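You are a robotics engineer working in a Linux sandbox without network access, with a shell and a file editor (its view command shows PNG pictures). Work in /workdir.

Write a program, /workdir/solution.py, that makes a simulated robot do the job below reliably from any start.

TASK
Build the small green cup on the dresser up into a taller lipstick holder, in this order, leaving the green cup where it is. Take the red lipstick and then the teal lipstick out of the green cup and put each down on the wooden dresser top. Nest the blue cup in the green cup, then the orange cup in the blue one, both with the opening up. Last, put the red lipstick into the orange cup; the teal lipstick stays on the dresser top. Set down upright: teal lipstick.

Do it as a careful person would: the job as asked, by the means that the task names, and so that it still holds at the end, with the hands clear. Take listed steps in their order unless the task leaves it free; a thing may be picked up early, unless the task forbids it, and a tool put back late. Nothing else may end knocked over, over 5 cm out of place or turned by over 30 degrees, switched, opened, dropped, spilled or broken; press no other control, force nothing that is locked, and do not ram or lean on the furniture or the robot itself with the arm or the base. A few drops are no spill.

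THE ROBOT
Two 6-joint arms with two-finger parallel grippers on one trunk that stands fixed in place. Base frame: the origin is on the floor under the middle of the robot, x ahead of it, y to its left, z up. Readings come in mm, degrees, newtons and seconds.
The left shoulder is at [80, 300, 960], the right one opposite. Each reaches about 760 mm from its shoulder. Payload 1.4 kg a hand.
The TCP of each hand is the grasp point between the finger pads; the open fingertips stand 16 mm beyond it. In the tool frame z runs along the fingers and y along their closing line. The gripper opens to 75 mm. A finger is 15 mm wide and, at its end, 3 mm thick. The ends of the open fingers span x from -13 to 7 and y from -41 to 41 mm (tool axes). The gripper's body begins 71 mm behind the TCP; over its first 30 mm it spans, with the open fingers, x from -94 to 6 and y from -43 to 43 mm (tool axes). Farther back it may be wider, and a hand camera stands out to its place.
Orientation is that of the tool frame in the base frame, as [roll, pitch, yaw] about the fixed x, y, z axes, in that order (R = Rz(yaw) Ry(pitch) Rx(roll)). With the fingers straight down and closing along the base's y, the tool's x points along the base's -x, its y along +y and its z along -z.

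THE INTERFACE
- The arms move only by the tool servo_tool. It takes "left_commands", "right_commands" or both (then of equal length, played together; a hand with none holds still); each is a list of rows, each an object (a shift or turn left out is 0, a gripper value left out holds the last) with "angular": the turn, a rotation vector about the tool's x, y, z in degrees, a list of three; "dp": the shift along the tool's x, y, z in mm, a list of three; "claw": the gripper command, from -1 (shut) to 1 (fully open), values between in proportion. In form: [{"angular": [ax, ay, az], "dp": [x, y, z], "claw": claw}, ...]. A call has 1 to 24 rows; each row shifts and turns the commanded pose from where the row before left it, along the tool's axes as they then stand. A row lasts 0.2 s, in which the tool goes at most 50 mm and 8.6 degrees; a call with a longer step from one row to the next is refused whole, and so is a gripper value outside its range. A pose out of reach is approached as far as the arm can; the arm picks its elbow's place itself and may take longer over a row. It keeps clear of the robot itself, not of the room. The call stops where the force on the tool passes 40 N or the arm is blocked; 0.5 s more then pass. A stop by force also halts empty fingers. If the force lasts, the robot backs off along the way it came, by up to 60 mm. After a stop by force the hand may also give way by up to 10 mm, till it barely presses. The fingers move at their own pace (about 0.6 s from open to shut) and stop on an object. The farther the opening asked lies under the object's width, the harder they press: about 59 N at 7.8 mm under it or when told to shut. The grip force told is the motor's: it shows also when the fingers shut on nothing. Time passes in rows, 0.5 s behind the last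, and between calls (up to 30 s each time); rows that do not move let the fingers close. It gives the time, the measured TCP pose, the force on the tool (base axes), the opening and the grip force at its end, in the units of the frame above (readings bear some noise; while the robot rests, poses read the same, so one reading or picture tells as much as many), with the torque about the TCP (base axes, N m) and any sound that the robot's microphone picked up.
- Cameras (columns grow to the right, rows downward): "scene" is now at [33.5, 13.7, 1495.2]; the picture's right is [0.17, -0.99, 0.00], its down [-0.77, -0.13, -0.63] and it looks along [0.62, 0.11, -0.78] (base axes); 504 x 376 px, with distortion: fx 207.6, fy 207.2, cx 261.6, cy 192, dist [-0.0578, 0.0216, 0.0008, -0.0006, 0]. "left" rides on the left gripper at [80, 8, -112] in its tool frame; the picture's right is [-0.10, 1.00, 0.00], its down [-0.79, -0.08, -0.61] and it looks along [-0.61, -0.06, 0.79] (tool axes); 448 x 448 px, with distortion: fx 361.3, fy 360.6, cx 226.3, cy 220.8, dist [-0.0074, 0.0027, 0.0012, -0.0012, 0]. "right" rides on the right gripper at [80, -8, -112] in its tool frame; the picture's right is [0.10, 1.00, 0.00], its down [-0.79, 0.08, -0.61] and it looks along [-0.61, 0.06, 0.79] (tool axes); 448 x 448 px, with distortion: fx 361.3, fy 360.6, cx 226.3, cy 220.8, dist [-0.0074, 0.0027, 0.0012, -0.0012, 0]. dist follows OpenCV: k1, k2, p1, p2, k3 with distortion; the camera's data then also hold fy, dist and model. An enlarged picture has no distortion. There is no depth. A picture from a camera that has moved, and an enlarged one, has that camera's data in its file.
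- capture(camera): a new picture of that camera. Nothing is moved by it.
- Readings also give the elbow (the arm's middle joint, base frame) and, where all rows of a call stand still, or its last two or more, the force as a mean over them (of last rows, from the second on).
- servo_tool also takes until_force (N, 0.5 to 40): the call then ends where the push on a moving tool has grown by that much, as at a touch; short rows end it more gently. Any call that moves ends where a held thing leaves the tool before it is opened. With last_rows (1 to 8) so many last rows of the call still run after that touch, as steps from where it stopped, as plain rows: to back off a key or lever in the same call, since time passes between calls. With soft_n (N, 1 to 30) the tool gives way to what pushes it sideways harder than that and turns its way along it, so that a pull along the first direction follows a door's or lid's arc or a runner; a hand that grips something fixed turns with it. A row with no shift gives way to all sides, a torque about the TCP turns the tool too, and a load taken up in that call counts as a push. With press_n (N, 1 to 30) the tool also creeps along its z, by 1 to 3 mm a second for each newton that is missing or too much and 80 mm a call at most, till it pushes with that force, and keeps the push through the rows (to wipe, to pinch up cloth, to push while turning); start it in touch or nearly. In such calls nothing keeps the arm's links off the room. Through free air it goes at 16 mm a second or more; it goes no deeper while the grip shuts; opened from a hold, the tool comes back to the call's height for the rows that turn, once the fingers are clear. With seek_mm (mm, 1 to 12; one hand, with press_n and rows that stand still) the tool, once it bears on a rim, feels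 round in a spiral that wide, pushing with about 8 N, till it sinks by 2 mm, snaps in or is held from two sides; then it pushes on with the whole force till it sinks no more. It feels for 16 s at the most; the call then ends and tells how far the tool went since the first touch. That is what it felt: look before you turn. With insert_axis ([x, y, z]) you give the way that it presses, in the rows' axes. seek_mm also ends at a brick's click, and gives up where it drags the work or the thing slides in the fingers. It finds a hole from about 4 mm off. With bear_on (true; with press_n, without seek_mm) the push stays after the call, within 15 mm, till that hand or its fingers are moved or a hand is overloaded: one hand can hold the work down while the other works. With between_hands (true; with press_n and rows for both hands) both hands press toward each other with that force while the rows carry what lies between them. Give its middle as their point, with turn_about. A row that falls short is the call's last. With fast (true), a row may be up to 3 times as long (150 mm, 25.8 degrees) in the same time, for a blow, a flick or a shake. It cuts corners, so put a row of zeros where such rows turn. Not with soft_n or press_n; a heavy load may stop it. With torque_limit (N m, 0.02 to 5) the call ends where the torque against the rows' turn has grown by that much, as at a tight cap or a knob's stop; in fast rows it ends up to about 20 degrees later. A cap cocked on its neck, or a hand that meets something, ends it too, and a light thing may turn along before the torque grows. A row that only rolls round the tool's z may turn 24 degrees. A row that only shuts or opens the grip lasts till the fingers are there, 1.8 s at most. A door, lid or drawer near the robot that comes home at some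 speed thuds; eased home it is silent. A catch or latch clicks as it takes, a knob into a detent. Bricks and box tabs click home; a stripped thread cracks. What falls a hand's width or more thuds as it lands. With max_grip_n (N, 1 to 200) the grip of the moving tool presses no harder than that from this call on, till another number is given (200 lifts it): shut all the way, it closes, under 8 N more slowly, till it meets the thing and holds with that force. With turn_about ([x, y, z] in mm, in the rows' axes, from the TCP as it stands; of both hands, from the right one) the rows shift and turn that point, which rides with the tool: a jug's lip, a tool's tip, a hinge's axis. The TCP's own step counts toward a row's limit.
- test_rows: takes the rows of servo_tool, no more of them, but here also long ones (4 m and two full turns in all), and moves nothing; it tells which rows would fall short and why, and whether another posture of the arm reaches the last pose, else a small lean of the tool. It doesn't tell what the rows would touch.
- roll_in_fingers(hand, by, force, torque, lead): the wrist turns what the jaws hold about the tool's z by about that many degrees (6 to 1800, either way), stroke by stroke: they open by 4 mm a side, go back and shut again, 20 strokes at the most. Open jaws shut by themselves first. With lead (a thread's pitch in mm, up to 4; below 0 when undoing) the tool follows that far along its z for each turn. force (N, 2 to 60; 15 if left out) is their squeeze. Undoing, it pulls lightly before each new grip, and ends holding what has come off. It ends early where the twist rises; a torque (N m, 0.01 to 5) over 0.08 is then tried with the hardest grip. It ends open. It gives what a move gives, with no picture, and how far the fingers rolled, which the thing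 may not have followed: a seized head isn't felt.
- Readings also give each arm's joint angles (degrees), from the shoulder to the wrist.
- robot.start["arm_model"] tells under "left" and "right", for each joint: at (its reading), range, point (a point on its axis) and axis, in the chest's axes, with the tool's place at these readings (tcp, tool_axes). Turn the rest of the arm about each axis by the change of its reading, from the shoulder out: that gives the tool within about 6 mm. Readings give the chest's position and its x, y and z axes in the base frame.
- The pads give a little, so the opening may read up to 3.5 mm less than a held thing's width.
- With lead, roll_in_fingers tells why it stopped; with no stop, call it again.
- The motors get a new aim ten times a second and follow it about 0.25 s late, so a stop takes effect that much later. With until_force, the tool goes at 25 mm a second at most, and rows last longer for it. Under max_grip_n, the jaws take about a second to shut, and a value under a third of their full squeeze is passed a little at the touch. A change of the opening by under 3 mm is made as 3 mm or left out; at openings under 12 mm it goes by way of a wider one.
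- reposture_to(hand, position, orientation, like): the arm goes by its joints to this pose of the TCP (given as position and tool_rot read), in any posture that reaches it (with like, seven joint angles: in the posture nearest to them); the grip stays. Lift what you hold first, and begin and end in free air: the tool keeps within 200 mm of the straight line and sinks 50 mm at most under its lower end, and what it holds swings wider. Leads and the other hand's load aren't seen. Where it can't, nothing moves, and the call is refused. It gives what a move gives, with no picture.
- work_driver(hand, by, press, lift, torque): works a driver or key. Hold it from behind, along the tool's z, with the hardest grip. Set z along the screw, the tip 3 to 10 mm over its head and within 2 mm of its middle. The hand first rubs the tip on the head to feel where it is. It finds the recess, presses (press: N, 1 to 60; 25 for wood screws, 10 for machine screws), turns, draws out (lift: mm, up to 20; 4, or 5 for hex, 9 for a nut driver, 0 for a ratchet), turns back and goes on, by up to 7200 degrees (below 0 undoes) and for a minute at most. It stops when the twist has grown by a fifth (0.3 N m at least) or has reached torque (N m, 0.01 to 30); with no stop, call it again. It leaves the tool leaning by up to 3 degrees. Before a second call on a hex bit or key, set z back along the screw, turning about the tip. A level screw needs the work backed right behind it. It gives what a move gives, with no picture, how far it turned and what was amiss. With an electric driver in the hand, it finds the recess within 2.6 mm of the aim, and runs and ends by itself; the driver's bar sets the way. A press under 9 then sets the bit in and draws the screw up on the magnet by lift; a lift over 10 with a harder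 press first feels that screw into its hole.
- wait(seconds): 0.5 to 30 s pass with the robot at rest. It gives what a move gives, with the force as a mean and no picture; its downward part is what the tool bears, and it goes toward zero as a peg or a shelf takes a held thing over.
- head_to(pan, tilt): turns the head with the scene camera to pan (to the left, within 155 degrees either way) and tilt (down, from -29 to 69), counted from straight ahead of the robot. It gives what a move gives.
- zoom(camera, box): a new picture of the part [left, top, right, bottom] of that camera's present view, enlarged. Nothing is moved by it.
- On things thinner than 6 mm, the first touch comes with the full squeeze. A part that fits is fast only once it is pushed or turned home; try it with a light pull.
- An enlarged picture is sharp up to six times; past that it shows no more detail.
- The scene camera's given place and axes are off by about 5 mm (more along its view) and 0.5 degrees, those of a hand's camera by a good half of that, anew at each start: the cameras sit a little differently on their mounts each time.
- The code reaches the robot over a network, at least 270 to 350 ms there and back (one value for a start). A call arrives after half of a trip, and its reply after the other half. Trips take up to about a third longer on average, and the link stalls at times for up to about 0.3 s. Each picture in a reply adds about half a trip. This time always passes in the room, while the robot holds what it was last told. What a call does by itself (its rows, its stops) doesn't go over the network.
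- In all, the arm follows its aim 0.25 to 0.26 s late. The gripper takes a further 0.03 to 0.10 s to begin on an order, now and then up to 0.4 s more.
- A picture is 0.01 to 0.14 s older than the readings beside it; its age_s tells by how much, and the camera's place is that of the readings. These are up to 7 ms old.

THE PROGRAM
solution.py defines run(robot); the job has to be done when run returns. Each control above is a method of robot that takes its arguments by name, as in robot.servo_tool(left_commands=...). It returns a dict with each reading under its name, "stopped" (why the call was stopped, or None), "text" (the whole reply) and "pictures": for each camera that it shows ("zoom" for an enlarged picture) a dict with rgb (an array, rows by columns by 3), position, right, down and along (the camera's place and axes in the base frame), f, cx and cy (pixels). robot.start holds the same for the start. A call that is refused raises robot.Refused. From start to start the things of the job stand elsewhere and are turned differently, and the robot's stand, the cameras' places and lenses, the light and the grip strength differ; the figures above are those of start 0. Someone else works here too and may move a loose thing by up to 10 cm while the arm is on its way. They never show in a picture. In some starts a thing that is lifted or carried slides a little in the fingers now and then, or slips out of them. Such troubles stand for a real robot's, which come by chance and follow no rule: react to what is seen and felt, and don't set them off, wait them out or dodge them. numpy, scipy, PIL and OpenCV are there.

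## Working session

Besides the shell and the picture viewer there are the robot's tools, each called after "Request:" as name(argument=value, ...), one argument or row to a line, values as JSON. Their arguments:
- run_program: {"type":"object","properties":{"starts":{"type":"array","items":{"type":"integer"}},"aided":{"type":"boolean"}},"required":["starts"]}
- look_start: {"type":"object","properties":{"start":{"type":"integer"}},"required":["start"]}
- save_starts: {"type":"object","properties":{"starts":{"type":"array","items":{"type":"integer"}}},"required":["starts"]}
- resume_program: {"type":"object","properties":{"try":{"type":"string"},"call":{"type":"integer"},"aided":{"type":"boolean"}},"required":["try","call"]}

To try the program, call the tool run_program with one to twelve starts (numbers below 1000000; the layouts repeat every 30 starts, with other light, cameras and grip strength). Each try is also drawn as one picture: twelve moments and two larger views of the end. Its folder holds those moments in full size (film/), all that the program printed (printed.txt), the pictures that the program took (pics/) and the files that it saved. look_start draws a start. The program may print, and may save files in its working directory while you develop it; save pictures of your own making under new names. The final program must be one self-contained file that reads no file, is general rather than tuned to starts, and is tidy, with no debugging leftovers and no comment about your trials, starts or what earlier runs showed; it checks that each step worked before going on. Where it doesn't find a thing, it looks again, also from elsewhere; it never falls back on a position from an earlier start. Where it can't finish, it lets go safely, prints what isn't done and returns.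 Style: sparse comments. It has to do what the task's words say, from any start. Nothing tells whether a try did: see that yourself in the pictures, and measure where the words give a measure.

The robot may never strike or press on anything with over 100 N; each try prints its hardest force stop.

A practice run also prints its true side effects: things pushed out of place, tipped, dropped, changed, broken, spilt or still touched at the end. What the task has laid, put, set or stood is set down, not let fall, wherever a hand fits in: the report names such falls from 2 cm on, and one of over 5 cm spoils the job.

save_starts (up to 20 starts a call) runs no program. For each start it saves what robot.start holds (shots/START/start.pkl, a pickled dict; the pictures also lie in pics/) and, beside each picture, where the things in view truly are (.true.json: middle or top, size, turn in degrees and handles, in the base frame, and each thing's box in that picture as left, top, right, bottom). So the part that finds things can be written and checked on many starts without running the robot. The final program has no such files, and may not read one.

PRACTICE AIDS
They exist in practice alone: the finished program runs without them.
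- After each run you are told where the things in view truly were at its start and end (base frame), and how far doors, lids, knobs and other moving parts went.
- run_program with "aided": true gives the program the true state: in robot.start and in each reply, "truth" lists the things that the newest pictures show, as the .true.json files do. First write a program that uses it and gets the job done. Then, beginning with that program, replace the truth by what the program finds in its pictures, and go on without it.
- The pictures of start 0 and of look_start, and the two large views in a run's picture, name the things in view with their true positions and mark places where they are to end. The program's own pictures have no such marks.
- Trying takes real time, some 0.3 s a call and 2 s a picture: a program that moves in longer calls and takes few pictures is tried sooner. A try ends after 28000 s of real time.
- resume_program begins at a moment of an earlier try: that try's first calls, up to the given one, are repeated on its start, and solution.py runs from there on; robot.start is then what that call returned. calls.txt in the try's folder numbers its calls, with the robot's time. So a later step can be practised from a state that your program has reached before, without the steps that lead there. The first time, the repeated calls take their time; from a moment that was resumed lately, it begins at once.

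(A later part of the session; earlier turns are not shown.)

```bash
cd /workdir; ls; ls dev; wc -l dev/p*.py; cat dev/mk.sh dev/mki.sh dev/inject.py dev/wrap.py
```

```text
__pycache__
colours.pkl
dev
dev_011
pics
runs
shots
solution.py
start0
tab.py
col.py
dbg.py
exp1.py
exp2.py
exp3.py
inject.py
kin.py
lk.sh
mk.sh
mki.sh
mv.py
p0_base.py
p1_things.py
p2_vision.py
p3_hand.py
p4_arm.py
p5_survey.py
p6_plan.py
p7_job.py
show.py
sol_013.py
sol_014.py
sol_015.py
sol_019.py
sol_020.py
sv.sh
t1.py
t10.py
t11.py
t12.py
t13.py
t14.py
t15.py
t16.py
t17.py
t18.py
t19.py
t2.py
t20.py
t21.py
t22.py
t23.py
t24.py
t25.py
t26.py
t27.py
t28.py
t29.py
t3.py
t30.py
t31.py
t32.py
t33.py
t34.py
t35.py
t36.py
t37.py
t38.py
t39.py
t4.py
t40.py
t41.py
t42.py
t5.py
t6.py
t7.py
t8.py
t9.py
view1.py
wrap.py
  111 dev/p0_base.py
  126 dev/p1_things.py
  225 dev/p2_vision.py
   39 dev/p3_hand.py
  266 dev/p4_arm.py
  214 dev/p5_survey.py
  198 dev/p6_plan.py
  232 dev/p7_job.py
 1411 total
#!/bin/bash
cd /workdir/dev
if [ "$1" = final ]; then cat p[0-9]_*.py > ../solution.py; else cat p[0-9]_*.py wrap.py > ../solution.py; fi
python3 -m py_compile ../solution.py && wc -l ../solution.py
cd /workdir/dev; cat p[0-9]_*.py wrap.py > ../solution.py; sed "s/@MODE@/$1/; s/@STEPS@/$2/g" inject.py >> ../solution.py; python3 -m py_compile ../solution.py; cp ../solution.py sol_$3.py


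# ---- fault injection, dev only
def inject(robot):
    key = int(abs(robot.start['left_position'][0] * 10 + robot.start['right_position'][1] * 70 + robot.start['left_position'][2] * 130))
    rng = np.random.default_rng(key)
    MODE = '@MODE@'
    state = dict(n=0, done=0)
    steps = sorted(rng.choice(5, 2, replace=False)) if MODE == 'move' else [int(v) for v in '@STEPS@'.split(',')][key % len('@STEPS@'.split(',')):][:1]
    transfer0 = Job.transfer
    def transfer(job, name, cup):
        order = [('red', None), ('teal', None), ('blue', 'green'), ('orange', 'blue'), ('red', 'orange')]
        state['step'] = order.index((name, cup)) if (name, cup) in order else -1
        if MODE == 'move' and state['step'] in steps:
            steps.remove(state['step'])
            victim = job.things[cup if cup and rng.random() < 0.5 else name]
            group = job.company(victim)
            for _ in range(200):
                by = heading(rng.uniform(0, 360)) * rng.uniform(30, 100)
                at = victim.middle + by
                if job.plan.ground.lookup(job.plan.ground.bare, at) > 45 and at[0] < 700 and all(t in group or norm((t.middle - at)[:2]) > 85 for t in job.things.values()): break
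            else: by = np.zeros(3)
            for t in group: t.middle = t.middle + by
            print('INJECT belief of', [t.name for t in group], 'off by', r1(by), 'in step', name, cup)
        return transfer0(job, name, cup)
    Job.transfer = transfer
    play0 = Arm.play
    def play(arm, rows):
        if MODE == 'drop' and arm.held and len(rows) > 7 and state.get('step') in steps:
            state['n'] += 1
            if state['n'] == 2 or len(rows) > 11:
                steps.clear(); k = int(len(rows) * rng.uniform(0.15, 0.8))
                play0(arm, rows[:k]); print('INJECT drop of', arm.held.name, r1(arm.held.moved(arm.pose).foot))
                arm.grip(arm.opening + 10); arm.robot.wait(seconds=0.5); arm.grip(0)
                return play0(arm, rows[k:])
        return play0(arm, rows)
    Arm.play = play
_run2 = run
def run(robot):
    SPY[0] = Spy(robot); inject(robot); _run2(robot)


# ---- dev only
import pickle, traceback, time
_run = run
LOG, NOTES = [], []
class Spy:
    def __init__(s, robot): s._r = robot; s.start = robot.start; s.Refused = robot.Refused; s.n = 0; s.truth = robot.start.get('truth')
    def __getattr__(s, name):
        def call(**kw):
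            r = getattr(s._r, name)(**kw); s.n += 1
            LOG.append((name, kw, r))
            if r.get('truth'): s.truth = r['truth']
            if r.get('stopped'): print('STOP', s.n, r['stopped'])
            return r
        return call
def trace(cls, name, fmt):
    f = getattr(cls, name)
    def g(self, *a, **k):
        try:
            r = f(self, *a, **k)
        except Setback as e:
            print(f'  [{len(LOG)}] {name} setback: {e}', getattr(self, 'last', '') if name == 'look' else ''); raise
        t = fmt(self, r, *a, **k)
        if t: print(f'[{len(LOG)}] {t}')
        return r
    setattr(cls, name, g)
def r1(v): return np.round(np.asarray(v, float), 1).tolist()
def azt(P): z = P.axes[:, 2]; return f'{r1(P.p)} az {np.degrees(np.arctan2(z[1], z[0])):.0f} tilt {np.degrees(np.arccos(-z[2])):.0f}'
SCORES = {}
_find = find
def find(name, found, *a):
    r = _find(name, found, *a)
    if r:
        p, nn, f, w = r[1].edges(r[0], [r[0], *found], 3)
        SCORES[name] = 0.5 * r[1].overlap(r[0], found) + 0.5 * np.mean((w > 0) & (np.abs(((f - r[1].pixels(p)) * nn).sum(1)) < 1.5))
    return r
trace(Job, 'survey', lambda s, r: 'survey ' + ' '.join(f'{n}:{t.holder}{r1(t.middle)}/{t.lean:.0f}/{SCORES.get(n, 0):.2f}' for n, t in s.things.items()))
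trace(Job, 'take', lambda s, r, arm, thing, pick: f'took {thing.name} {arm.side} {azt(pick)} opening {arm.opening}')
trace(Job, 'let_go', lambda s, r, arm, m, h: f'let go at {r1(m)} in {h}')
SPY = [None]
def true_of(name):
    T = SPY[0].truth or []
    c = [t for t in T if t['name'] == ('dosing cup' if name == 'blue' else 'stacking cup' if name in CUPS else 'lid')]
    return c
def held_text(s):
    if not s.held: return ''
    h = s.held.moved(s.pose); t = f' held {r1(s.held.middle)} lean {h.lean:.1f} {np.round(s.last_held, 2).tolist()}'
    c = true_of(h.name); m = h.middle if h.name in CUPS else h.top - 24 * h.axis
    if c:
        k = min(c, key=lambda k: norm(k['centre'] - m)); t += f" TRUE-est {r1(k['centre'] - m)} tilt {k['tilt']}"
    return t
trace(Arm, 'look', lambda s, r, things, focus=(): f'  look {r} {azt(s.pose)} err {r1(s.pose.p - s.read.p)}' + (f' sc {np.round(s.last[0], 2).tolist()} chi {s.last[1]:.0f} n {s.last[2].round().tolist()}' if r is not None else '') + (f' STRAYS {s.strays}' if s.strays else '') + held_text(s))
trace(Arm, 'move', lambda s, r, w, pace=0: f'    move {len(w)} miss {r1(s.pose.p - w[-1].p)} {s.pose.gap(w[-1])[1]:.1f}')
_lower = Arm.lower
def lower(s, depth, *a):
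    n = len(LOG); z = s.pose.p[2]; dz = z - s.read.p[2]; m0 = s.pose.apply(s.held.middle)
    r = _lower(s, depth, *a)
    print(f'[{len(LOG)}]     lower of {depth:.1f}:', r1([l[2][s.side + '_position'][2] + dz - z for l in LOG[n:]]), 'middle', r1(s.pose.apply(s.held.middle)), 'side', r1((s.pose.apply(s.held.middle) - m0)[:2]), 'lean %.1f' % s.held.moved(s.pose).lean, 'Fz', [l[2][s.side + '_force'][2] for l in LOG[n:]])
    return r
Arm.lower = lower
_print = print
TRACE = []
def print(*a, **k):
    TRACE.append(' '.join(map(str, a)))
    if type(SPY[0]._r).__name__ == 'Replay' or not TRACE[-1].lstrip().startswith('['): _print(len(LOG), *a)
def run(robot):
    spy = SPY[0] = Spy(robot)
    try:
        _run(spy)
    except Exception:
        print(traceback.format_exc())
    finally:
        if type(robot).__name__ != 'Replay':
            for _, _, r in LOG:
                for p in r.get('pictures', {}).values(): p['rgb'] = None
                r.pop('text', None)
            open('trace.txt', 'w').write('\n'.join(TRACE) + '\n')
            pickle.dump((dict(robot.start), LOG), open('log.pkl', 'wb'))
```

```bash
cd /workdir/dev; cat p0_base.py p1_things.py p2_vision.py
```

```text
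"""Builds the green cup up into a lipstick holder.

The head camera keeps a model of the five things. Each grasp and set-down is planned on that model
and then steered by the hand camera, since the hand is not quite where the motors say it is.
"""
import contextlib
import copy

import cv2
import numpy as np
from scipy import ndimage
from scipy.spatial.transform import Rotation

TABLE = 840.0
UP = np.array([0.0, 0.0, 1.0])


def unit(v):
    v = np.asarray(v, float)
    return v / np.maximum(np.linalg.norm(v, axis=-1, keepdims=True), 1e-9)


def norm(v):
    return float(np.linalg.norm(v))


def turn(vector):
    return Rotation.from_rotvec(vector).as_matrix()


def turn_vector(matrix):
    return Rotation.from_matrix(matrix).as_rotvec()


def turn_onto(a, b):
    axis = np.cross(a, b)
    if norm(axis) < 1e-6:
        axis = across(a)[0] * 1e-9
    return turn(unit(axis) * np.arctan2(norm(axis), a @ b))


def across(axis):
    first = unit(np.cross(axis, UP if abs(axis[2]) < 0.9 else [1.0, 0.0, 0.0]))
    return first, np.cross(axis, first)


def angle(a, b):
    return float(np.degrees(np.arctan2(norm(np.cross(a, b)), a @ b)))


def doubt(shift, degrees):
    """The covariance of a shift and a turn."""
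    return np.diag(np.r_[np.ones(3) * shift, np.radians(np.ones(3) * degrees)]) ** 2


def shortfall(have, want):
    """A cost: 0 with the wanted margin, 1 with none, and steeply more below that."""
    return np.maximum(1 - have / want, 0) ** 2 + 6 * np.maximum(-have / want, 0)


def risk(gap, want, harm):
    """A cost: 0 with the wanted gap, slight down to half of it, and about `harm` with none."""
    lack = np.maximum(1 - gap / want, 0)
    return 0.5 * lack ** 2 + harm * lack ** 4


def heading(degrees):
    return np.array([np.cos(np.radians(degrees)), np.sin(np.radians(degrees)), 0.0])


def tool_axes(azimuth, tilt):
    """Fingers `tilt` degrees up from straight down, toward `azimuth`, closing level."""
    z = heading(azimuth) * np.sin(np.radians(tilt)) - UP * np.cos(np.radians(tilt))
    y = heading(azimuth + 90)
    return np.column_stack([np.cross(y, z), y, z])


class Pose:
    def __init__(self, p, axes):
        self.p, self.axes = np.array(p, float), np.array(axes, float)

    def __matmul__(self, other):
        return Pose(self.p + self.axes @ other.p, self.axes @ other.axes)

    def inverse(self):
        return Pose(-self.axes.T @ self.p, self.axes.T)

    def apply(self, points):
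        return np.asarray(points, float) @ self.axes.T + self.p

    def shifted(self, by):
        return Pose(self.p + by, self.axes)

    def displaced(self, twist):
        return Pose(self.p + twist[:3], turn(twist[3:]) @ self.axes)

    def twist_to(self, other):
        return np.r_[other.p - self.p, turn_vector(other.axes @ self.axes.T)]

    def toward(self, other, part):
        spin = turn_vector(self.axes.T @ other.axes)
        return Pose(self.p + part * (other.p - self.p), self.axes @ turn(part * spin))

    def gap(self, other):
        return norm(other.p - self.p), np.degrees(norm(turn_vector(self.axes.T @ other.axes)))


class Setback(Exception):
    """A step has failed; the job goes on from a fresh look."""


# The things are bodies of revolution; a profile lists (radius, height) from the foot's middle round.
def cup_profile(foot, rim, height, wall):
    return [(0, 0), (foot - 5, 0), (foot - 1.8, 1.8), (foot, 5), (rim, height - 0.5), (rim - 0.5, height),
            (rim - wall, height), (foot - wall, 4), (0, 4)]


LIPSTICK = [(0, 0), (9.8, 0), (10.4, 0.8), (10.4, 73.5), (8.9, 75), (0, 75)]
CAP_LENGTH = 48.0
PROFILES = {"green": cup_profile(27.3, 33, 50.7, 2.9), "blue": cup_profile(25.1, 30, 60.6, 3.3),
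            "orange": cup_profile(23.1, 29, 51, 3.7), "teal": LIPSTICK, "red": LIPSTICK}
CUPS, LIPSTICKS = ("green", "blue", "orange"), ("red", "teal")
# How far above a cup's foot the next cup comes to rest in it.
SEAT = {("blue", "green"): 24.5, ("orange", "blue"): 39.5, ("orange", "green"): 6.0}
FLOOR = 6.0


class Thing:
    def __init__(self, name, middle, axis=UP):
        self.name, self.middle, self.axis = name, np.array(middle, float), unit(axis)
        self.profile = np.array(PROFILES[name], float)
        self.radius, self.height = self.profile.max(axis=0)
        self.foot_radius = self.profile[:4, 0].max()
        self.profile[:, 1] -= self.height / 2
        self.holder = None
        self.doubt = doubt(1.5, 0.3)

    @property
    def top(self):
        return self.middle + self.axis * self.height / 2

    @property
    def foot(self):
        return self.middle - self.axis * self.height / 2

    @property
    def lean(self):
        return angle(self.axis, UP)

    def moved(self, pose):
        other = copy.copy(self)
        other.middle, other.axis = pose.apply(self.middle), pose.axes @ self.axis
        return other

    def with_doubt(self, shift, degrees):
        other = copy.copy(self)
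        other.doubt = doubt(shift, degrees)
        return other

    def seat(self, name):
        """Where the middle of that thing lies when it is in this cup."""
        height = max(h for r, h in PROFILES[name])
        return self.foot + self.axis * (SEAT.get((name, self.name), FLOOR) + height / 2)

    def distance(self, points):
        """How far the points are from the thing, taken as solid."""
        local = points - self.middle
        h = local @ self.axis
        radius = np.interp(h, [-self.height / 2, self.height / 2], [self.foot_radius, self.radius])
        side = np.sqrt(np.maximum((local * local).sum(axis=-1) - h * h, 0)) - radius
        end = np.abs(h) - self.height / 2
        return np.hypot(np.maximum(side, 0), np.maximum(end, 0)) + np.minimum(np.maximum(side, end), 0)

    def ring(self, phases):
        a, b = across(self.axis)
        return np.outer(np.cos(phases), a) + np.outer(np.sin(phases), b)

    def corners(self, count=16):
        ring = self.ring(np.arange(count) * 2 * np.pi / count)
        return np.vstack([self.middle + r * ring + h * self.axis for r, h in self.profile if r > 0])

    def hit(self, origin, rays):
        """The multiple of each ray at which it first meets the surface."""
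        start = origin - self.middle
        h0, dh = start @ self.axis, rays @ self.axis
        p0, dp = start - h0 * self.axis, rays - np.outer(dh, self.axis)
        pp, pd, dd = p0 @ p0, dp @ p0, (dp * dp).sum(axis=1)
        first = np.full(len(rays), np.inf)
        with np.errstate(all="ignore"):
            for (r1, h1), (r2, h2) in zip(self.profile, self.profile[1:]):
                if h1 == h2:
                    t = (h1 - h0) / dh
                    r = np.sqrt(pp + 2 * t * pd + t * t * dd)
                    found = [(t, (r - r1) * (r - r2) <= 0)]
                else:
                    slope = (r2 - r1) / (h2 - h1)
                    r0, dr = r1 + slope * (h0 - h1), slope * dh
                    a, b = dd - dr * dr, pd - r0 * dr
                    root = np.sqrt(b * b - a * (pp - r0 * r0))
                    found = [(t, (h0 + t * dh - h1) * (h0 + t * dh - h2) <= 0)
                             for t in ((-b - root) / a, (root - b) / a)]
                for t, inside in found:
                    first = np.where(inside & (t > 0) & (t < first), t, first)
        return first

    def outline(self, eye):
        """Points where the surface turns away from the eye or a cap ends, with tangents and outward normals."""
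        local = eye - self.middle
        eye_h = local @ self.axis
        eye_r = local - eye_h * self.axis
        steps = np.diff(self.profile, axis=0)
        normals = unit(np.column_stack([steps[:, 1], -steps[:, 0]]))
        ring = self.ring(np.arange(0, 2 * np.pi, 2.0 / self.radius))
        parts = []
        if self.name in LIPSTICKS:
            seam = self.ring(np.arange(0, 2 * np.pi, 1.2 / self.radius))
            seam = seam[seam @ unit(eye_r) > 0.4]
            parts.append((self.top - CAP_LENGTH * self.axis + (self.radius + 0.3) * seam, np.cross(self.axis, seam),
                          np.tile(-self.axis, (len(seam), 1))))
        for i, (r, h) in enumerate(self.profile[:-1]):
            if i:
                points = self.middle + r * ring + h * self.axis
                before, after = (n[0] * ring + n[1] * self.axis for n in normals[i - 1:i + 1])
                keep = ((eye - points) * before).sum(axis=1) * ((eye - points) * after).sum(axis=1) < 0
                parts.append((points[keep], np.cross(self.axis, ring[keep]), (before + after)[keep]))
            dr, dh = steps[i]
            cosine = (r + dr / dh * (eye_h - h)) / max(norm(eye_r), 1e-6) if dh > 3 else 1
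            if abs(cosine) < 1:
                along = np.linspace(0, 1, int(dh / 2) + 2)[1:-1, None]
                for side in (-1, 1):
                    out = cosine * unit(eye_r) + side * np.sqrt(1 - cosine ** 2) * np.cross(self.axis, unit(eye_r))
                    points = self.middle + (r + along * dr) * out + (h + along * dh) * self.axis
                    parts.append((points, np.tile(dr * out + dh * self.axis, (len(points), 1)),
                                  np.tile(out, (len(points), 1))))
        return [np.vstack(part) for part in zip(*parts)]


# Hue from and to, and the least saturation, of each colour in linear light, where sheen leaves the hue alone.
COLOURS = {"red": (-2, 9.7, 0.5), "orange": (9.7, 16.7, 0.55), "warm": (-2, 16.7, 0.55), "wood": (15, 38, 0.6),
           "green": (60, 142, 0.5), "teal": (160, 203, 0.42), "blue": (194, 230, 0.36)}
# Red, green and blue of the room as a whole, the dresser top and its drawers, in plain light.
ROOM, WOOD, DRAWERS = np.array([(1.1, 1.0, 0.82), (2.15, 1.0, 0.327), (0.84, 1.0, 0.885)])


def linear(rgb):
    return ((cv2.GaussianBlur(rgb.astype(np.float32), (0, 0), 0.8) + 10) / 265) ** 2.2


def colour_masks(light):
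    hue, saturation, value = cv2.split(cv2.cvtColor(light.astype(np.float32), cv2.COLOR_RGB2HSV))
    hue = (hue + 30) % 360 - 30
    masks = {name: (hue > low) & (hue <= high) & (saturation > least) & (value > 0.01)
             for name, (low, high, least) in COLOURS.items()}
    shade = masks["red"] & (value < 0.25) & (hue > 4)
    return {**masks, "red": masks["red"] & ~shade, "orange": masks["orange"] | shade}


def tint(light):
    return np.median((light / light[..., 1:2]).reshape(-1, 3), axis=0)


def head_cast(rgb):
    """The tint of light and head camera, judged by the wood of the dresser top."""
    light = linear(rgb)
    wood = np.median(light[colour_masks(light * ROOM / tint(light))["wood"]], axis=0)
    return (wood / wood[1] / WOOD) ** [0.9, 0, 0.45]


def hand_cast(rgb):
    """The tint of light and hand camera, judged by the pale drawer fronts that it faces at first."""
    light = linear(rgb[:len(rgb) // 2])
    return tint(light[light[..., 1] > np.median(light[..., 1])]) / DRAWERS


class View:
    def __init__(self, picture, cast=1.0):
        self.f = np.array([picture["f"], picture.get("fy", picture["f"])], float)
        self.centre = np.array([picture["cx"], picture["cy"]], float)
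        rgb = np.ascontiguousarray(picture["rgb"], np.uint8)
        if "dist" in picture:
            lens = np.array([[self.f[0], 0, self.centre[0]], [0, self.f[1], self.centre[1]], [0, 0, 1]])
            rgb = cv2.undistort(rgb, lens, np.array(picture["dist"], float))
        axes = np.column_stack([picture["right"], picture["down"], picture["along"]])
        self.pose = Pose(picture["position"], Rotation.from_matrix(axes).as_matrix())
        self.rgb, self.size = rgb, np.array(rgb.shape[1::-1])
        self.lab = cv2.cvtColor(rgb.astype(np.float32) / 255, cv2.COLOR_RGB2Lab)
        self.masks = colour_masks(linear(rgb) / cast)
        self.hidden = self.blocked = np.zeros(rgb.shape[:2], np.uint8)

    def pixels(self, points):
        local = self.pose.inverse().apply(points)
        return self.centre + self.f * local[..., :2] / np.maximum(local[..., 2:], 1.0)

    def rays(self, pixels):
        flat = (np.asarray(pixels, float) - self.centre) / self.f
        return np.concatenate([flat, np.ones_like(flat[..., :1])], axis=-1) @ self.pose.axes.T

    def at_height(self, pixels, z):
        rays = self.rays(pixels)
        return self.pose.p + rays * (z - self.pose.p[2]) / rays[..., 2:]

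    def hide(self, points):
        hull = cv2.convexHull(np.clip(self.pixels(points), -5000, 5000).astype(np.int32))
        self.hidden = cv2.fillConvexPoly(self.blocked, hull, 1)

    def hide_colours(self, names, sought):
        """Leaves out what shows these colours, since such things may stand before the one that is sought."""
        covered = (sum(self.masks[name] for name in names) > 0) & ~self.masks[sought]
        self.hidden = cv2.dilate(cv2.erode(covered.astype(np.uint8), np.ones((3, 3))), np.ones((5, 5))) | self.blocked

    def mask_of(self, name):
        return self.masks["warm" if name in ("red", "orange") else name]

    def sample(self, image, pixels, border=0):
        grid = pixels.astype(np.float32)
        return cv2.remap(image.astype(np.float32), grid[..., 0], grid[..., 1], cv2.INTER_LINEAR,
                         borderValue=border)

    def first_seen(self, pixels, things, coloured=False):
        """The index of the thing that each pixel shows, -1 for none (or, if asked, for a lipstick's metal base)."""
        rays = self.rays(pixels.reshape(-1, 2))
        depth = np.array([thing.hit(self.pose.p, rays) for thing in things])
        seen = np.where(np.isfinite(depth.min(axis=0)), depth.argmin(axis=0), -1)
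        for i, thing in enumerate(things):
            if coloured and thing.name in LIPSTICKS:
                mine = np.flatnonzero(seen == i)
                points = self.pose.p + rays[mine] * depth[i, mine, None]
                seen[mine[(thing.top - points) @ thing.axis > CAP_LENGTH]] = -1
        return seen.reshape(pixels.shape[:-1])

    def edges(self, thing, things, reach):
        """Looks for the thing's outline within `reach` pixels of where its model puts it.

        Gives the visible outline points, their normals in the picture, the edge found along each
        normal and its weight (0 where there is none).
        """
        points, tangents, outward = thing.outline(self.pose.p)
        rays = points - self.pose.p
        here = self.pixels(points)
        along = unit(self.pixels(points + 0.1 * unit(tangents)) - here)
        normal = along[:, ::-1] * [1, -1]
        normal *= np.sign(((self.pixels(points + 0.1 * outward) - here) * normal).sum(axis=1))[:, None]
        keep = np.min([other.hit(self.pose.p, rays + 0.2 * unit(outward)) for other in things], axis=0) > 1
        keep &= ((here > 3) & (here < self.size - 4)).all(axis=1) & (rays @ self.pose.axes[:, 2] > 20)
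        if keep.any():
            keep &= self.sample(self.hidden, here[:, None])[:, 0] == 0
        points, here, normal, along = points[keep], here[keep], normal[keep], along[keep]
        if not len(points):
            return points, normal, here, np.zeros(0)
        offsets = np.arange(-reach - 3, reach + 3.1, 0.5)
        lines = here[:, None] + offsets[:, None] * normal[:, None]
        colour = np.mean([self.sample(self.lab, lines + side * along[:, None]) for side in (-1, 0, 1)], axis=0)
        change = colour[:, 8:-4] - colour[:, 4:-8]
        strength = np.linalg.norm(change * [0.7, 1, 1], axis=2)
        own = self.sample(self.mask_of(thing.name), lines)
        inner, outer = own[:, :-12], own[:, 12:]
        beyond = self.first_seen(here + 2 * normal, things)
        names = np.array([other.name for other in things] + [""])[beyond]
        inside = names == thing.name
        alike = ~inside & np.isin(names, ("red", "orange")) & (thing.name in ("red", "orange"))
        score = strength * (0.15 + 0.85 * inner) * np.where(alike[:, None], 1, 1 - 0.85 * outer)
        if thing.name in LIPSTICKS:
            metal = (thing.top - points) @ thing.axis > CAP_LENGTH + 0.5
            score[metal] = 0.4 * strength[metal]
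        inside &= thing.name in CUPS
        score[inside] = np.maximum(-change[inside, :, 0], 0)
        score *= self.sample(self.hidden, lines, 1)[:, 6:-6] == 0
        score *= np.exp(-0.5 * (offsets[6:-6] / reach) ** 2)
        best, rows = score.argmax(axis=1), np.arange(len(points))
        peak = np.where(inside[:, None], -change[..., 0], strength)
        for _ in range(3):
            best = np.clip(best, 1, score.shape[1] - 2)
            best += np.argmax([peak[rows, best + k] for k in (-1, 0, 1)], axis=0) - 1
        good = (best > 0) & (best < score.shape[1] - 1) & (score.max(axis=1) > 4)
        best = np.clip(best, 1, score.shape[1] - 2)
        low, middle, high = (peak[rows, best + k] for k in (-1, 0, 1))
        fraction = np.clip(0.5 * (low - high) / np.minimum(low - 2 * middle + high, -1e-6), -1, 1)
        found = here + (offsets[6:-6][best] + 0.5 * fraction)[:, None] * normal
        return points, normal, found, good * np.clip(score.max(axis=1) / 12, 0, 1) * np.where(inside, 0.5, 1)

    def outline_count(self, thing, things):
        return len(self.edges(thing, things, 2)[0])

    def fit(self, things, others=(), hand=None, mount=None, play=None, reaches=(10, 7, 5, 4, 3, 3, 3)):
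        """Moves the things till their outlines lie on the picture's edges.

        A camera on a hand moves too, the hand being thought at `hand` with the covariance `play`.
        Gives for each thing the share of its visible outline that was matched, and how many points that is.
        """
        starts = [(thing.middle.copy(), thing.axis.copy()) for thing in things]
        size = 6 * len(things) + 6
        prior = np.zeros((size, size))
        for i, block in enumerate([thing.doubt for thing in things] + [np.eye(6) * 1e-12 if play is None else play]):
            prior[6 * i:6 * i + 6, 6 * i:6 * i + 6] = np.linalg.inv(block)
        hand, mount = hand or self.pose, mount or Pose(np.zeros(3), np.eye(3))
        for reach in reaches:
            now = self.pose @ mount.inverse()
            rows, misses, weights, owners = [], [], [], []
            for i, thing in enumerate(things):
                points, normal, found, weight = self.edges(thing, [*things, *others], reach)
                local = self.pose.inverse().apply(points)
                sideways = normal * self.f / local[:, 2:]
                pull = np.column_stack([sideways, -(sideways * local[:, :2]).sum(axis=1) / local[:, 2]]) @ self.pose.axes.T
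                row = np.zeros((len(points), size))
                row[:, 6 * i:6 * i + 6] = np.hstack([pull, np.cross(points - thing.middle, pull)])
                row[:, -6:] = -np.hstack([pull, np.cross(points - now.p, pull)])
                rows.append(row)
                misses.append(((found - self.pixels(points)) * normal).sum(axis=1))
                weights.append(weight)
                owners.append(np.full(len(points), i))
            rows, misses, weights, owners = (np.concatenate(v) for v in (rows, misses, weights, owners))
            drift = np.concatenate([np.r_[thing.middle - middle, np.cross(axis, thing.axis)]
                                    for thing, (middle, axis) in zip(things, starts)]
                                   + [hand.twist_to(now)])
            step = np.zeros(size)
            for scale in np.geomspace(reach, max(0.6, reach / 6), 5):
                robust = weights / (1 + ((misses - rows @ step) / scale) ** 2) ** 2 / (2 * scale) ** 2
                information = prior + rows.T @ (robust[:, None] * rows)
                step = np.linalg.solve(information, rows.T @ (robust * misses) - prior @ drift)
            for i, thing in enumerate(things):
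                thing.middle = thing.middle + step[6 * i:6 * i + 3]
                thing.axis = turn(step[6 * i + 3:6 * i + 6]) @ thing.axis
            self.pose = now.displaced(step[-6:]) @ mount
        self.covariance = np.linalg.inv(information)
        matched = (weights > 0) & (np.abs(misses - rows @ step) < 1.5)
        return [(matched[owners == i].sum() / max((owners == i).sum(), 1), int(matched[owners == i].sum()))
                for i in range(len(things))]

    def grid(self, things, margin, step):
        pixels = self.pixels(np.vstack([thing.corners() for thing in things]))
        low = np.clip(pixels.min(axis=0) - margin, -80, self.size + 80)
        high = np.clip(pixels.max(axis=0) + margin, -80, self.size + 80)
        return np.stack(np.meshgrid(*(np.arange(a, b + step, step) for a, b in zip(low, high))), axis=-1)

    def best_shift(self, things, others=(), reach=75, step=3):
        """The shift in pixels that lays the things best over their colours."""
        grid = self.grid(things, 0, step)
        seen = self.first_seen(grid, [*things, *others], coloured=True)
        pad = int(reach // step)
        wide = np.stack(np.meshgrid(*(grid[0, 0, k] + step * np.arange(-pad, grid.shape[1 - k] + pad)
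                                      for k in (0, 1))), axis=-1)
        known = 1 - self.sample(self.hidden, wide, 1)
        score = 0
        for i, thing in enumerate(things):
            votes = (1.6 * self.sample(self.mask_of(thing.name), wide) - 0.6) * known
            score = score + cv2.matchTemplate(votes, (seen == i).astype(np.float32), cv2.TM_CCORR)
        span = np.arange(-pad, pad + 1) * step
        score = score - 2e-5 * max((seen >= 0).sum(), 1) * (span[:, None] ** 2 + span ** 2)
        row, column = np.unravel_index(np.argmax(score), score.shape)
        return np.array([span[column], span[row]], float)

    def overlap(self, thing, others=(), cells=40):
        """How well the thing's model covers the patch of its colour, from 0 to 1."""
        span = np.ptp(self.pixels(thing.corners()), axis=0).max()
        grid = self.grid([thing], 0.2 * span, 1.4 * span / cells)
        known = self.sample(self.hidden, grid, 1) == 0
        seen = self.first_seen(grid, [thing, *others], coloured=True)
        own = (self.sample(self.mask_of(thing.name), grid) > 0.5) & known & (seen < 1)
        mine = (seen == 0) & known
        return (mine & own).sum() / max((mine | own).sum(), 10)
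```

```bash
cd /workdir/dev; cat p3_hand.py p4_arm.py
```

```text
# A finger's edge as the hand camera sees it and its corners, in tool axes, y counted from its pad.
FINGER_EDGE = np.array([(-27, 0.6, -7.7), (-5.8, 0.1, 16.3), (4.9, 0.4, 17.3), (4.9, 3.3, 17.3), (4.9, 7.8, -7.7)])
FINGER_CORNERS = np.array([(-7, -0.5, 17.5), (6, -0.5, 18), (6, 4, 18), (-7, 4, 17.5), (6, 3, -62), (6, 28, -62),
                           (-80, 2, -62), (-80, 28, -62)])
BODY_CORNERS = np.array([(x, y, z) for x in (-94, 4) for y in (-60, 60) for z in (-100, -60)])


def fingers_at(points, opening):
    return [(points + [0, opening / 2, 0]) * [1, side, 1] for side in (-1, 1)]


def true_mount(view, mount, opening):
    """Corrects the camera's place on the hand by where the fingertips appear; None if they are not clear."""
    view.pose = mount
    edge = np.vstack([a + (b - a) * (np.arange(n)[:, None] + 0.5) / n
                      for a, b, n in zip(FINGER_EDGE, FINGER_EDGE[1:], (14, 8, 5, 16))])
    span = np.arange(-22, 22.1, 0.5)
    shifts = np.stack(np.meshgrid(span, span), axis=-1).reshape(-1, 1, 2)
    slopes, found = [], []
    for side, points in zip((-1, 1), fingers_at(edge, opening)):
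        here = view.pixels(points)
        normal = unit(np.gradient(here, axis=0))[:, ::-1] * [side, -side]
        outer, inner = (view.sample(view.lab[..., 0], here + k * normal + shifts) for k in (1.2, -1.2))
        score = np.clip(outer - inner, -5, 25).mean(axis=1)
        if score.max() < 9:
            return None
        found.append(shifts[score.argmax(), 0])
        slopes.append((view.pixels(points[22] + np.eye(3)) - here[22]).T)
    offset = np.linalg.lstsq(np.vstack(slopes), np.concatenate(found), rcond=None)[0]
    if norm(np.vstack(slopes) @ offset - np.concatenate(found)) > 3:
        return None
    return mount.shifted(-offset)


def read_pose(reply, side):
    return Pose(reply[f"{side}_position"],
                Rotation.from_euler("xyz", reply[f"{side}_tool_rot"], degrees=True).as_matrix())


ERROR_DOUBT = np.diag(np.r_[np.radians([1, 1, 1.5, 2, 2.5, 3]), 7, 7, 3]) ** 2


class Arm:
    """One arm. Its poses are where the hand truly is, as far as the hand camera has shown."""

    def __init__(self, robot, side):
        self.robot, self.side, self.cast = robot, side, hand_cast(robot.start["pictures"][side]["rgb"])
        self.note(robot.start)
        model, joints = robot.start["arm_model"][side], [0, 1, 3, 4, 5, 6]
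        chest = Pose(robot.start["chest position"], np.array(robot.start["chest axes"]).T)
        points, axes = chest.apply(model["point"])[joints], np.array(model["axis"])[joints] @ chest.axes.T
        tool = chest @ Pose(model["tcp"], np.array(model["tool_axes"]).T)
        wrist = points[4] + axes[4] * ((points[5] - points[4]) @ axes[4])
        self.base = np.r_[points[0, :2], points[1, 2]]
        self.links = [norm(b - a) for a, b in zip([self.base, *points[1:4]], [*points[1:4], wrist])]
        self.wrist = tool.inverse().apply(wrist)
        angles, _, own_axes = self.posture(tool.p, tool.axes)
        signs = np.sign((own_axes * axes).sum(axis=1))
        room = np.array(model["range"])[joints] - np.array(model["at"])[joints, None]
        self.limits = np.sort(angles[:, None] + signs[:, None] * room, axis=1)
        # What the readings miss: an angle at each joint, and a shift between the arm and the head camera.
        self.error = np.r_[np.radians([0, -0.3, -0.5, -1, 0, 0]), 0, 0, 0]
        self.error_doubt, self.last_look, self.has_looked = ERROR_DOUBT, self.read, False
        # Each joint trails its command by its sag, and by its friction in the sense of its last motion (degrees).
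        self.sag, self.friction, self.sense = np.zeros(6), np.array([0.2, 0.8, 0.6, 0.6, 0.35, 0.3]), np.zeros(6)
        self.command, self.adrift = self.read, False
        view = View(robot.start["pictures"][side])
        self.given_mount = self.read.inverse() @ view.pose
        self.mount = true_mount(view, self.given_mount, self.opening)
        self.held, self.strays = None, []
        self.rest = Pose([300, self.base[1] * 1.15, TABLE + 110], tool_axes(np.sign(self.base[1]) * 5, 25))

    def note(self, reply):
        self.read, self.opening = read_pose(reply, self.side), reply[f"{self.side}_opening"]

    @property
    def pose(self):
        return self.read.displaced(self.error_map(self.read) @ self.error)

    def posture(self, p, axes):
        """Angles, places and axes of the joints for tool poses; the elbow's angle goes past 0 out of reach."""
        def dot(a, b):
            return (a * b).sum(axis=-1)

        def in_plane(elevation):
            return out * np.cos(elevation)[..., None] + UP * np.sin(elevation)[..., None]

        offset, upper, fore, palm = self.links
        x, z, wrist = axes[..., 0], axes[..., 2], p + axes @ self.wrist
        out = unit((wrist - self.base) * [1, 1, 0])
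        side = np.cross(UP, out)
        pitch = np.arctan2(z[..., 2], dot(z, out))
        shoulder, cuff = self.base + offset * out, wrist - palm * in_plane(pitch)
        cosine = (dot(cuff - shoulder, cuff - shoulder) - upper ** 2 - fore ** 2) / (2 * upper * fore)
        bend = np.arccos(np.clip(cosine, -1, 1))
        lift = (np.arctan2(cuff[..., 2] - shoulder[..., 2], dot(cuff - shoulder, out))
                + np.arctan2(fore * np.sin(bend), upper + fore * np.cos(bend)))
        swivel = np.cross(side, in_plane(pitch))
        angles = [np.arctan2(out[..., 1], out[..., 0]), lift, 3 * np.maximum(cosine - 1, 0) - bend, pitch - lift + bend,
                  -np.arcsin(np.clip(dot(z, side), -1, 1)), np.arctan2(dot(np.cross(swivel, x), z), dot(swivel, x))]
        places = [self.base + 0 * out, shoulder, shoulder + upper * in_plane(lift), cuff, wrist, wrist]
        return (np.degrees(np.stack(angles, axis=-1)), np.stack(places, axis=-2),
                np.stack([UP + 0 * out, -side, -side, -side, swivel, z], axis=-2))

    def spare_reach(self, angles):
        """By how many mm the arm could still stretch."""
        elbow = np.radians(angles[..., 2])
        return sum(self.links[1:3]) * np.where(elbow < 0, 1 - np.cos(elbow / 2), -elbow / 12)

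    def strain(self, p, axes):
        """A cost of tool poses that grows as joints near their ends or the elbow straightens."""
        angles = self.posture(p - self.error[6:], axes)[0] - np.degrees(self.error[:6])
        room = np.minimum(angles - self.limits[:, 0], self.limits[:, 1] - angles).min(axis=-1)
        return shortfall(room - 4, 10) + risk(self.spare_reach(angles), 42, 10) + 0.15 * (angles[..., 4] / 60) ** 2

    def error_map(self, pose):
        _, places, axes = self.posture(pose.p, pose.axes)
        return np.hstack([np.vstack([np.cross(axes, pose.p - places).T, axes.T]), np.eye(6, 3)])

    def as_read(self, pose):
        read = pose
        for _ in range(4):
            read = pose.displaced(-self.error_map(read) @ self.error)
        return read

    def angles(self, pose):
        return self.posture(pose.p, pose.axes)[0]

    def command_for(self, read):
        return read.displaced(self.error_map(read)[:, :6] @ np.radians(self.sag + self.friction * self.sense))

    def within_reach(self, read):
        angles, places, _ = self.posture(read.p, read.axes)
        return read.shifted(max(5 - self.spare_reach(angles), 0) * unit(places[1] - places[3]))

    def move(self, waypoints, pace=25):
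        """Takes the hand through the waypoints, easing in and out of each leg; pace is in mm a row."""
        rows, pose = [], self.read
        for goal in (self.within_reach(self.as_read(waypoint)) for waypoint in waypoints):
            start, parts = pose, np.linspace(0, 1, 21)
            shift, degrees = start.gap(goal)
            # Joints that turn fast trail unevenly, which takes the hand off its line.
            swing = np.abs(np.diff([self.angles(start.toward(goal, part))[1:4] for part in parts], axis=0)).max(axis=1)
            times = np.r_[0, np.cumsum(np.maximum(7 * swing, max(shift, 4.5 * degrees, 1e-3) / 20))] / pace
            count = int(np.ceil(times[-1]))
            steps = np.ones(count) if count < 3 else np.r_[0.3, 0.7, np.ones(count - 2), 0.7, 0.3]
            for part in np.interp(np.cumsum(steps) / steps.sum(), times / times[-1], parts):
                before, pose = self.angles(pose), start.toward(goal, part)
                self.sense = np.clip(self.sense + (self.angles(pose) - before) / 0.12, -1, 1)
                rows += self.rows_to(self.command_for(pose))
        self.play(rows)
        if self.adrift and len(rows) > 2:
            # A stop leaves the command unknown; in free air it shows in where the hand comes to rest.
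            self.command, self.adrift = self.command_for(self.read), False
        else:
            miss = np.clip(self.angles(pose) - self.angles(self.read), -1, 1) * self.sense ** 2
            self.sag = np.clip(self.sag + 0.25 * miss, -2, 2)
            self.friction = np.clip(self.friction + 0.25 * miss * self.sense, 0.05, 2)

    def play(self, rows):
        for first in range(0, len(rows), 24):
            reply = self.robot.servo_tool(**{f"{self.side}_commands": rows[first:first + 24]})
            self.note(reply)
            stopped = reply["stopped"] or next((key for key in reply if "out of reach" in key), None)
            if stopped:
                self.note(self.robot.wait(seconds=0.5))
                self.command, self.adrift = self.command_for(self.read), True
                raise Setback(f"the {self.side} arm was stopped ({stopped})")

    def rows_to(self, command):
        start, rows = self.command, []
        shift, degrees = start.gap(command)
        count = int(max(shift / 48, degrees / 8.3)) + 1
        for i in range(count):
            pose = start.toward(command, (i + 1) / count)
            step, self.command = self.command.inverse() @ pose, pose
            rows.append({"dp": step.p.tolist(), "angular": np.degrees(turn_vector(step.axes)).tolist()})
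        return rows

    def miss(self, pose):
        """How far the hand is off the pose, in mm; its height counts for less, its turn for 1 mm a degree."""
        return max(norm((pose.p - self.pose.p) * [1, 1, 0.6]), pose.gap(self.pose)[1])

    def home_in(self, pose, pace=10):
        for attempt in range(4):
            if self.miss(pose) > 1.2 + 0.25 * attempt:
                self.move([pose], pace)

    def lower(self, depth, further=0):
        """Sinks in small steps till the load bears on something and the joints stall, as is expected at that depth."""
        start, sunk, commands = self.pose.p, [0], [self.command.shifted(3 * UP), self.command]
        while sunk[-1] < depth + further - 1:
            commands.append(self.command.shifted(-3 * UP - 0.7 * (self.pose.p - start) * [1, 1, 0]))
            self.play(self.rows_to(commands[-1]))
            sunk.append(start[2] - self.pose.p[2])
            steps = 2 if sunk[-1] > depth - 1.5 else 4
            if len(sunk) > steps and sunk[-1] - sunk[-1 - steps] < 0.6 * steps:
                self.play(self.rows_to(commands[-2 - steps]))
                break

    def holding_at(self, middle):
        """The pose, turned as little as may be, in which the held thing stands upright with its middle there."""
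        axes = self.pose.axes
        axes = turn_onto(axes @ self.held.axis, UP) @ axes
        return Pose(middle - axes @ self.held.middle, axes)

    def grip(self, opening, **options):
        rows = [{"claw": float(np.clip(opening / 37.5 - 1, -1, 1))}]
        self.note(self.robot.servo_tool(**{f"{self.side}_commands": rows}, **options))

    def is_holding(self):
        """Whether the load is still between the fingers, which shut further once it is gone."""
        self.note(self.robot.wait(seconds=1))
        return self.held is not None and abs(self.opening - 2 * self.held.radius + 3) < 9

    def view(self):
        """A picture of the hand camera, placed in tool axes, with the hand itself masked."""
        view = View(self.robot.capture(camera=self.side)["pictures"][self.side], self.cast)
        self.read = view.pose @ self.given_mount.inverse()
        if self.mount is None and self.opening > 70:
            self.mount = true_mount(view, self.given_mount, self.opening)
        view.pose = self.mount or self.given_mount
        for corners in [*fingers_at(FINGER_CORNERS, self.opening), BODY_CORNERS]:
            view.hide(corners)
        return view

    def look(self, things, focus=()):
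        """Learns from a picture where the hand and what it holds truly are.

        Tells whether the things in focus are about where they were thought; None if they are out of sight.
        Things that ought to show plainly and do not are noted as strays.
        """
        view, self.strays = self.view(), []
        hand, mount = self.pose, view.pose
        if self.held:
            self.find_held(view, [thing.moved(hand.inverse()) for thing in things])
        shift, degrees = self.read.gap(self.last_look)
        loosen = min(0.25 + shift / 400 + degrees / 60, 1.0)
        error_doubt = self.error_doubt + np.diag(np.r_[np.radians([0.4, 0.4, 0.5, 1, 1, 1]), 2, 2, 2] * loosen) ** 2
        error_map = self.error_map(self.read)
        play = error_map @ error_doubt @ error_map.T

        def besides(group):
            load = [self.held.moved(view.pose @ mount.inverse())] if self.held else []
            return [thing for thing in things if thing.name not in {t.name for t in group}] + load

        def fit(group, reaches):
            return view.fit(group, besides(group), hand, mount, play, reaches)

        view.pose = hand @ mount
        in_sight = [thing for thing in things if view.outline_count(thing, besides([])) > 25]
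        main = [thing for thing in in_sight if thing in focus] if focus else in_sight[:1]
        if not main:
            return None
        pixel = view.pixels(main[0].middle)
        blur = view.f[0] * np.sqrt(np.trace(play[:3, :3])) / norm(main[0].middle - view.pose.p)
        shift = view.best_shift(main, besides(main), reach=float(np.clip(4 * blur, 24, 90)))
        depth = view.pose.inverse().apply(main[0].middle)[2]
        view.pose = view.pose.shifted((view.rays(pixel) - view.rays(pixel + shift)) * depth)
        group = [copy.copy(thing) for thing in main]
        matches = fit(group, (12, 9, 7, 5, 4, 3, 3))
        scores = np.array([0.6 * share + 0.4 * view.overlap(thing, besides(group) + [t for t in group if t is not thing])
                           for thing, (share, _) in zip(group, matches)])
        sizes = np.array([view.outline_count(thing, besides(group) + group) for thing in group]) + 1e-6
        twist = hand.twist_to(view.pose @ mount.inverse())
        surprise = twist @ np.linalg.solve(play, twist)
        self.last = scores, surprise, sizes
        if scores @ sizes / sizes.sum() < 0.5 or (scores[sizes > 60] < 0.35).any() or surprise > 40:
            self.strays = [thing.name for thing, size in zip(main, sizes) if size > 60]
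            return False
        rest = [copy.copy(thing) for thing in in_sight if thing not in main]
        if rest:
            before = view.pose, view.covariance
            wider = [copy.copy(thing) for thing in group] + rest
            more = fit(wider, (20, 14, 9, 6, 4, 3, 3))
            if min(share for share, _ in more[len(main):]) > 0.4 and more[0][0] > matches[0][0] - 0.1:
                group = wider
            else:
                view.pose, view.covariance = before
                self.strays = [thing.name for thing in in_sight if thing not in main
                               and view.outline_count(thing, besides([])) > 60
                               and view.overlap(thing, besides([thing])) < 0.3]
        for thing, fitted in zip(main, group):
            thing.middle, thing.axis = fitted.middle, fitted.axis
        gain = error_doubt @ error_map.T @ np.linalg.inv(play)
        self.error = self.error + gain @ hand.twist_to(view.pose @ mount.inverse())
        self.error_doubt = error_doubt - gain @ (play - view.covariance[-6:, -6:]) @ gain.T
        self.last_look, self.has_looked = self.read, True
        return True

    def find_held(self, view, others):
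        """Takes the held thing to be where it was in the fingers, unless the picture shows that it has slid."""
        steady, slid = self.held.with_doubt([0.7, 0.5, 0.7], 0.5), self.held.with_doubt([6, 1, 6], [2, 8, 2])
        pixel, depth = view.pixels(slid.middle), view.pose.inverse().apply(slid.middle)[2]
        shift = view.best_shift([slid], others, reach=40, step=2)
        slid.middle = slid.middle + (view.rays(pixel + shift) - view.rays(pixel)) * depth * [1, 0, 1]
        (steady_share, _), = view.fit([steady], others, reaches=(5, 4, 3, 3))
        (slid_share, _), = view.fit([slid], others, reaches=(16, 12, 9, 7, 5, 4, 3, 3))
        self.last_held = steady_share, slid_share, angle(steady.axis, slid.axis), norm(steady.middle - slid.middle)
        if max(steady_share, slid_share) < 0.3:
            raise Setback(f"the {steady.name} one is not seen in the hand")
        clearer = slid_share > steady_share + (0.06 if slid.name in CUPS else 0.15)
        self.held = slid if clearer and view.overlap(slid, others) > view.overlap(steady, others) - 0.05 else steady
```

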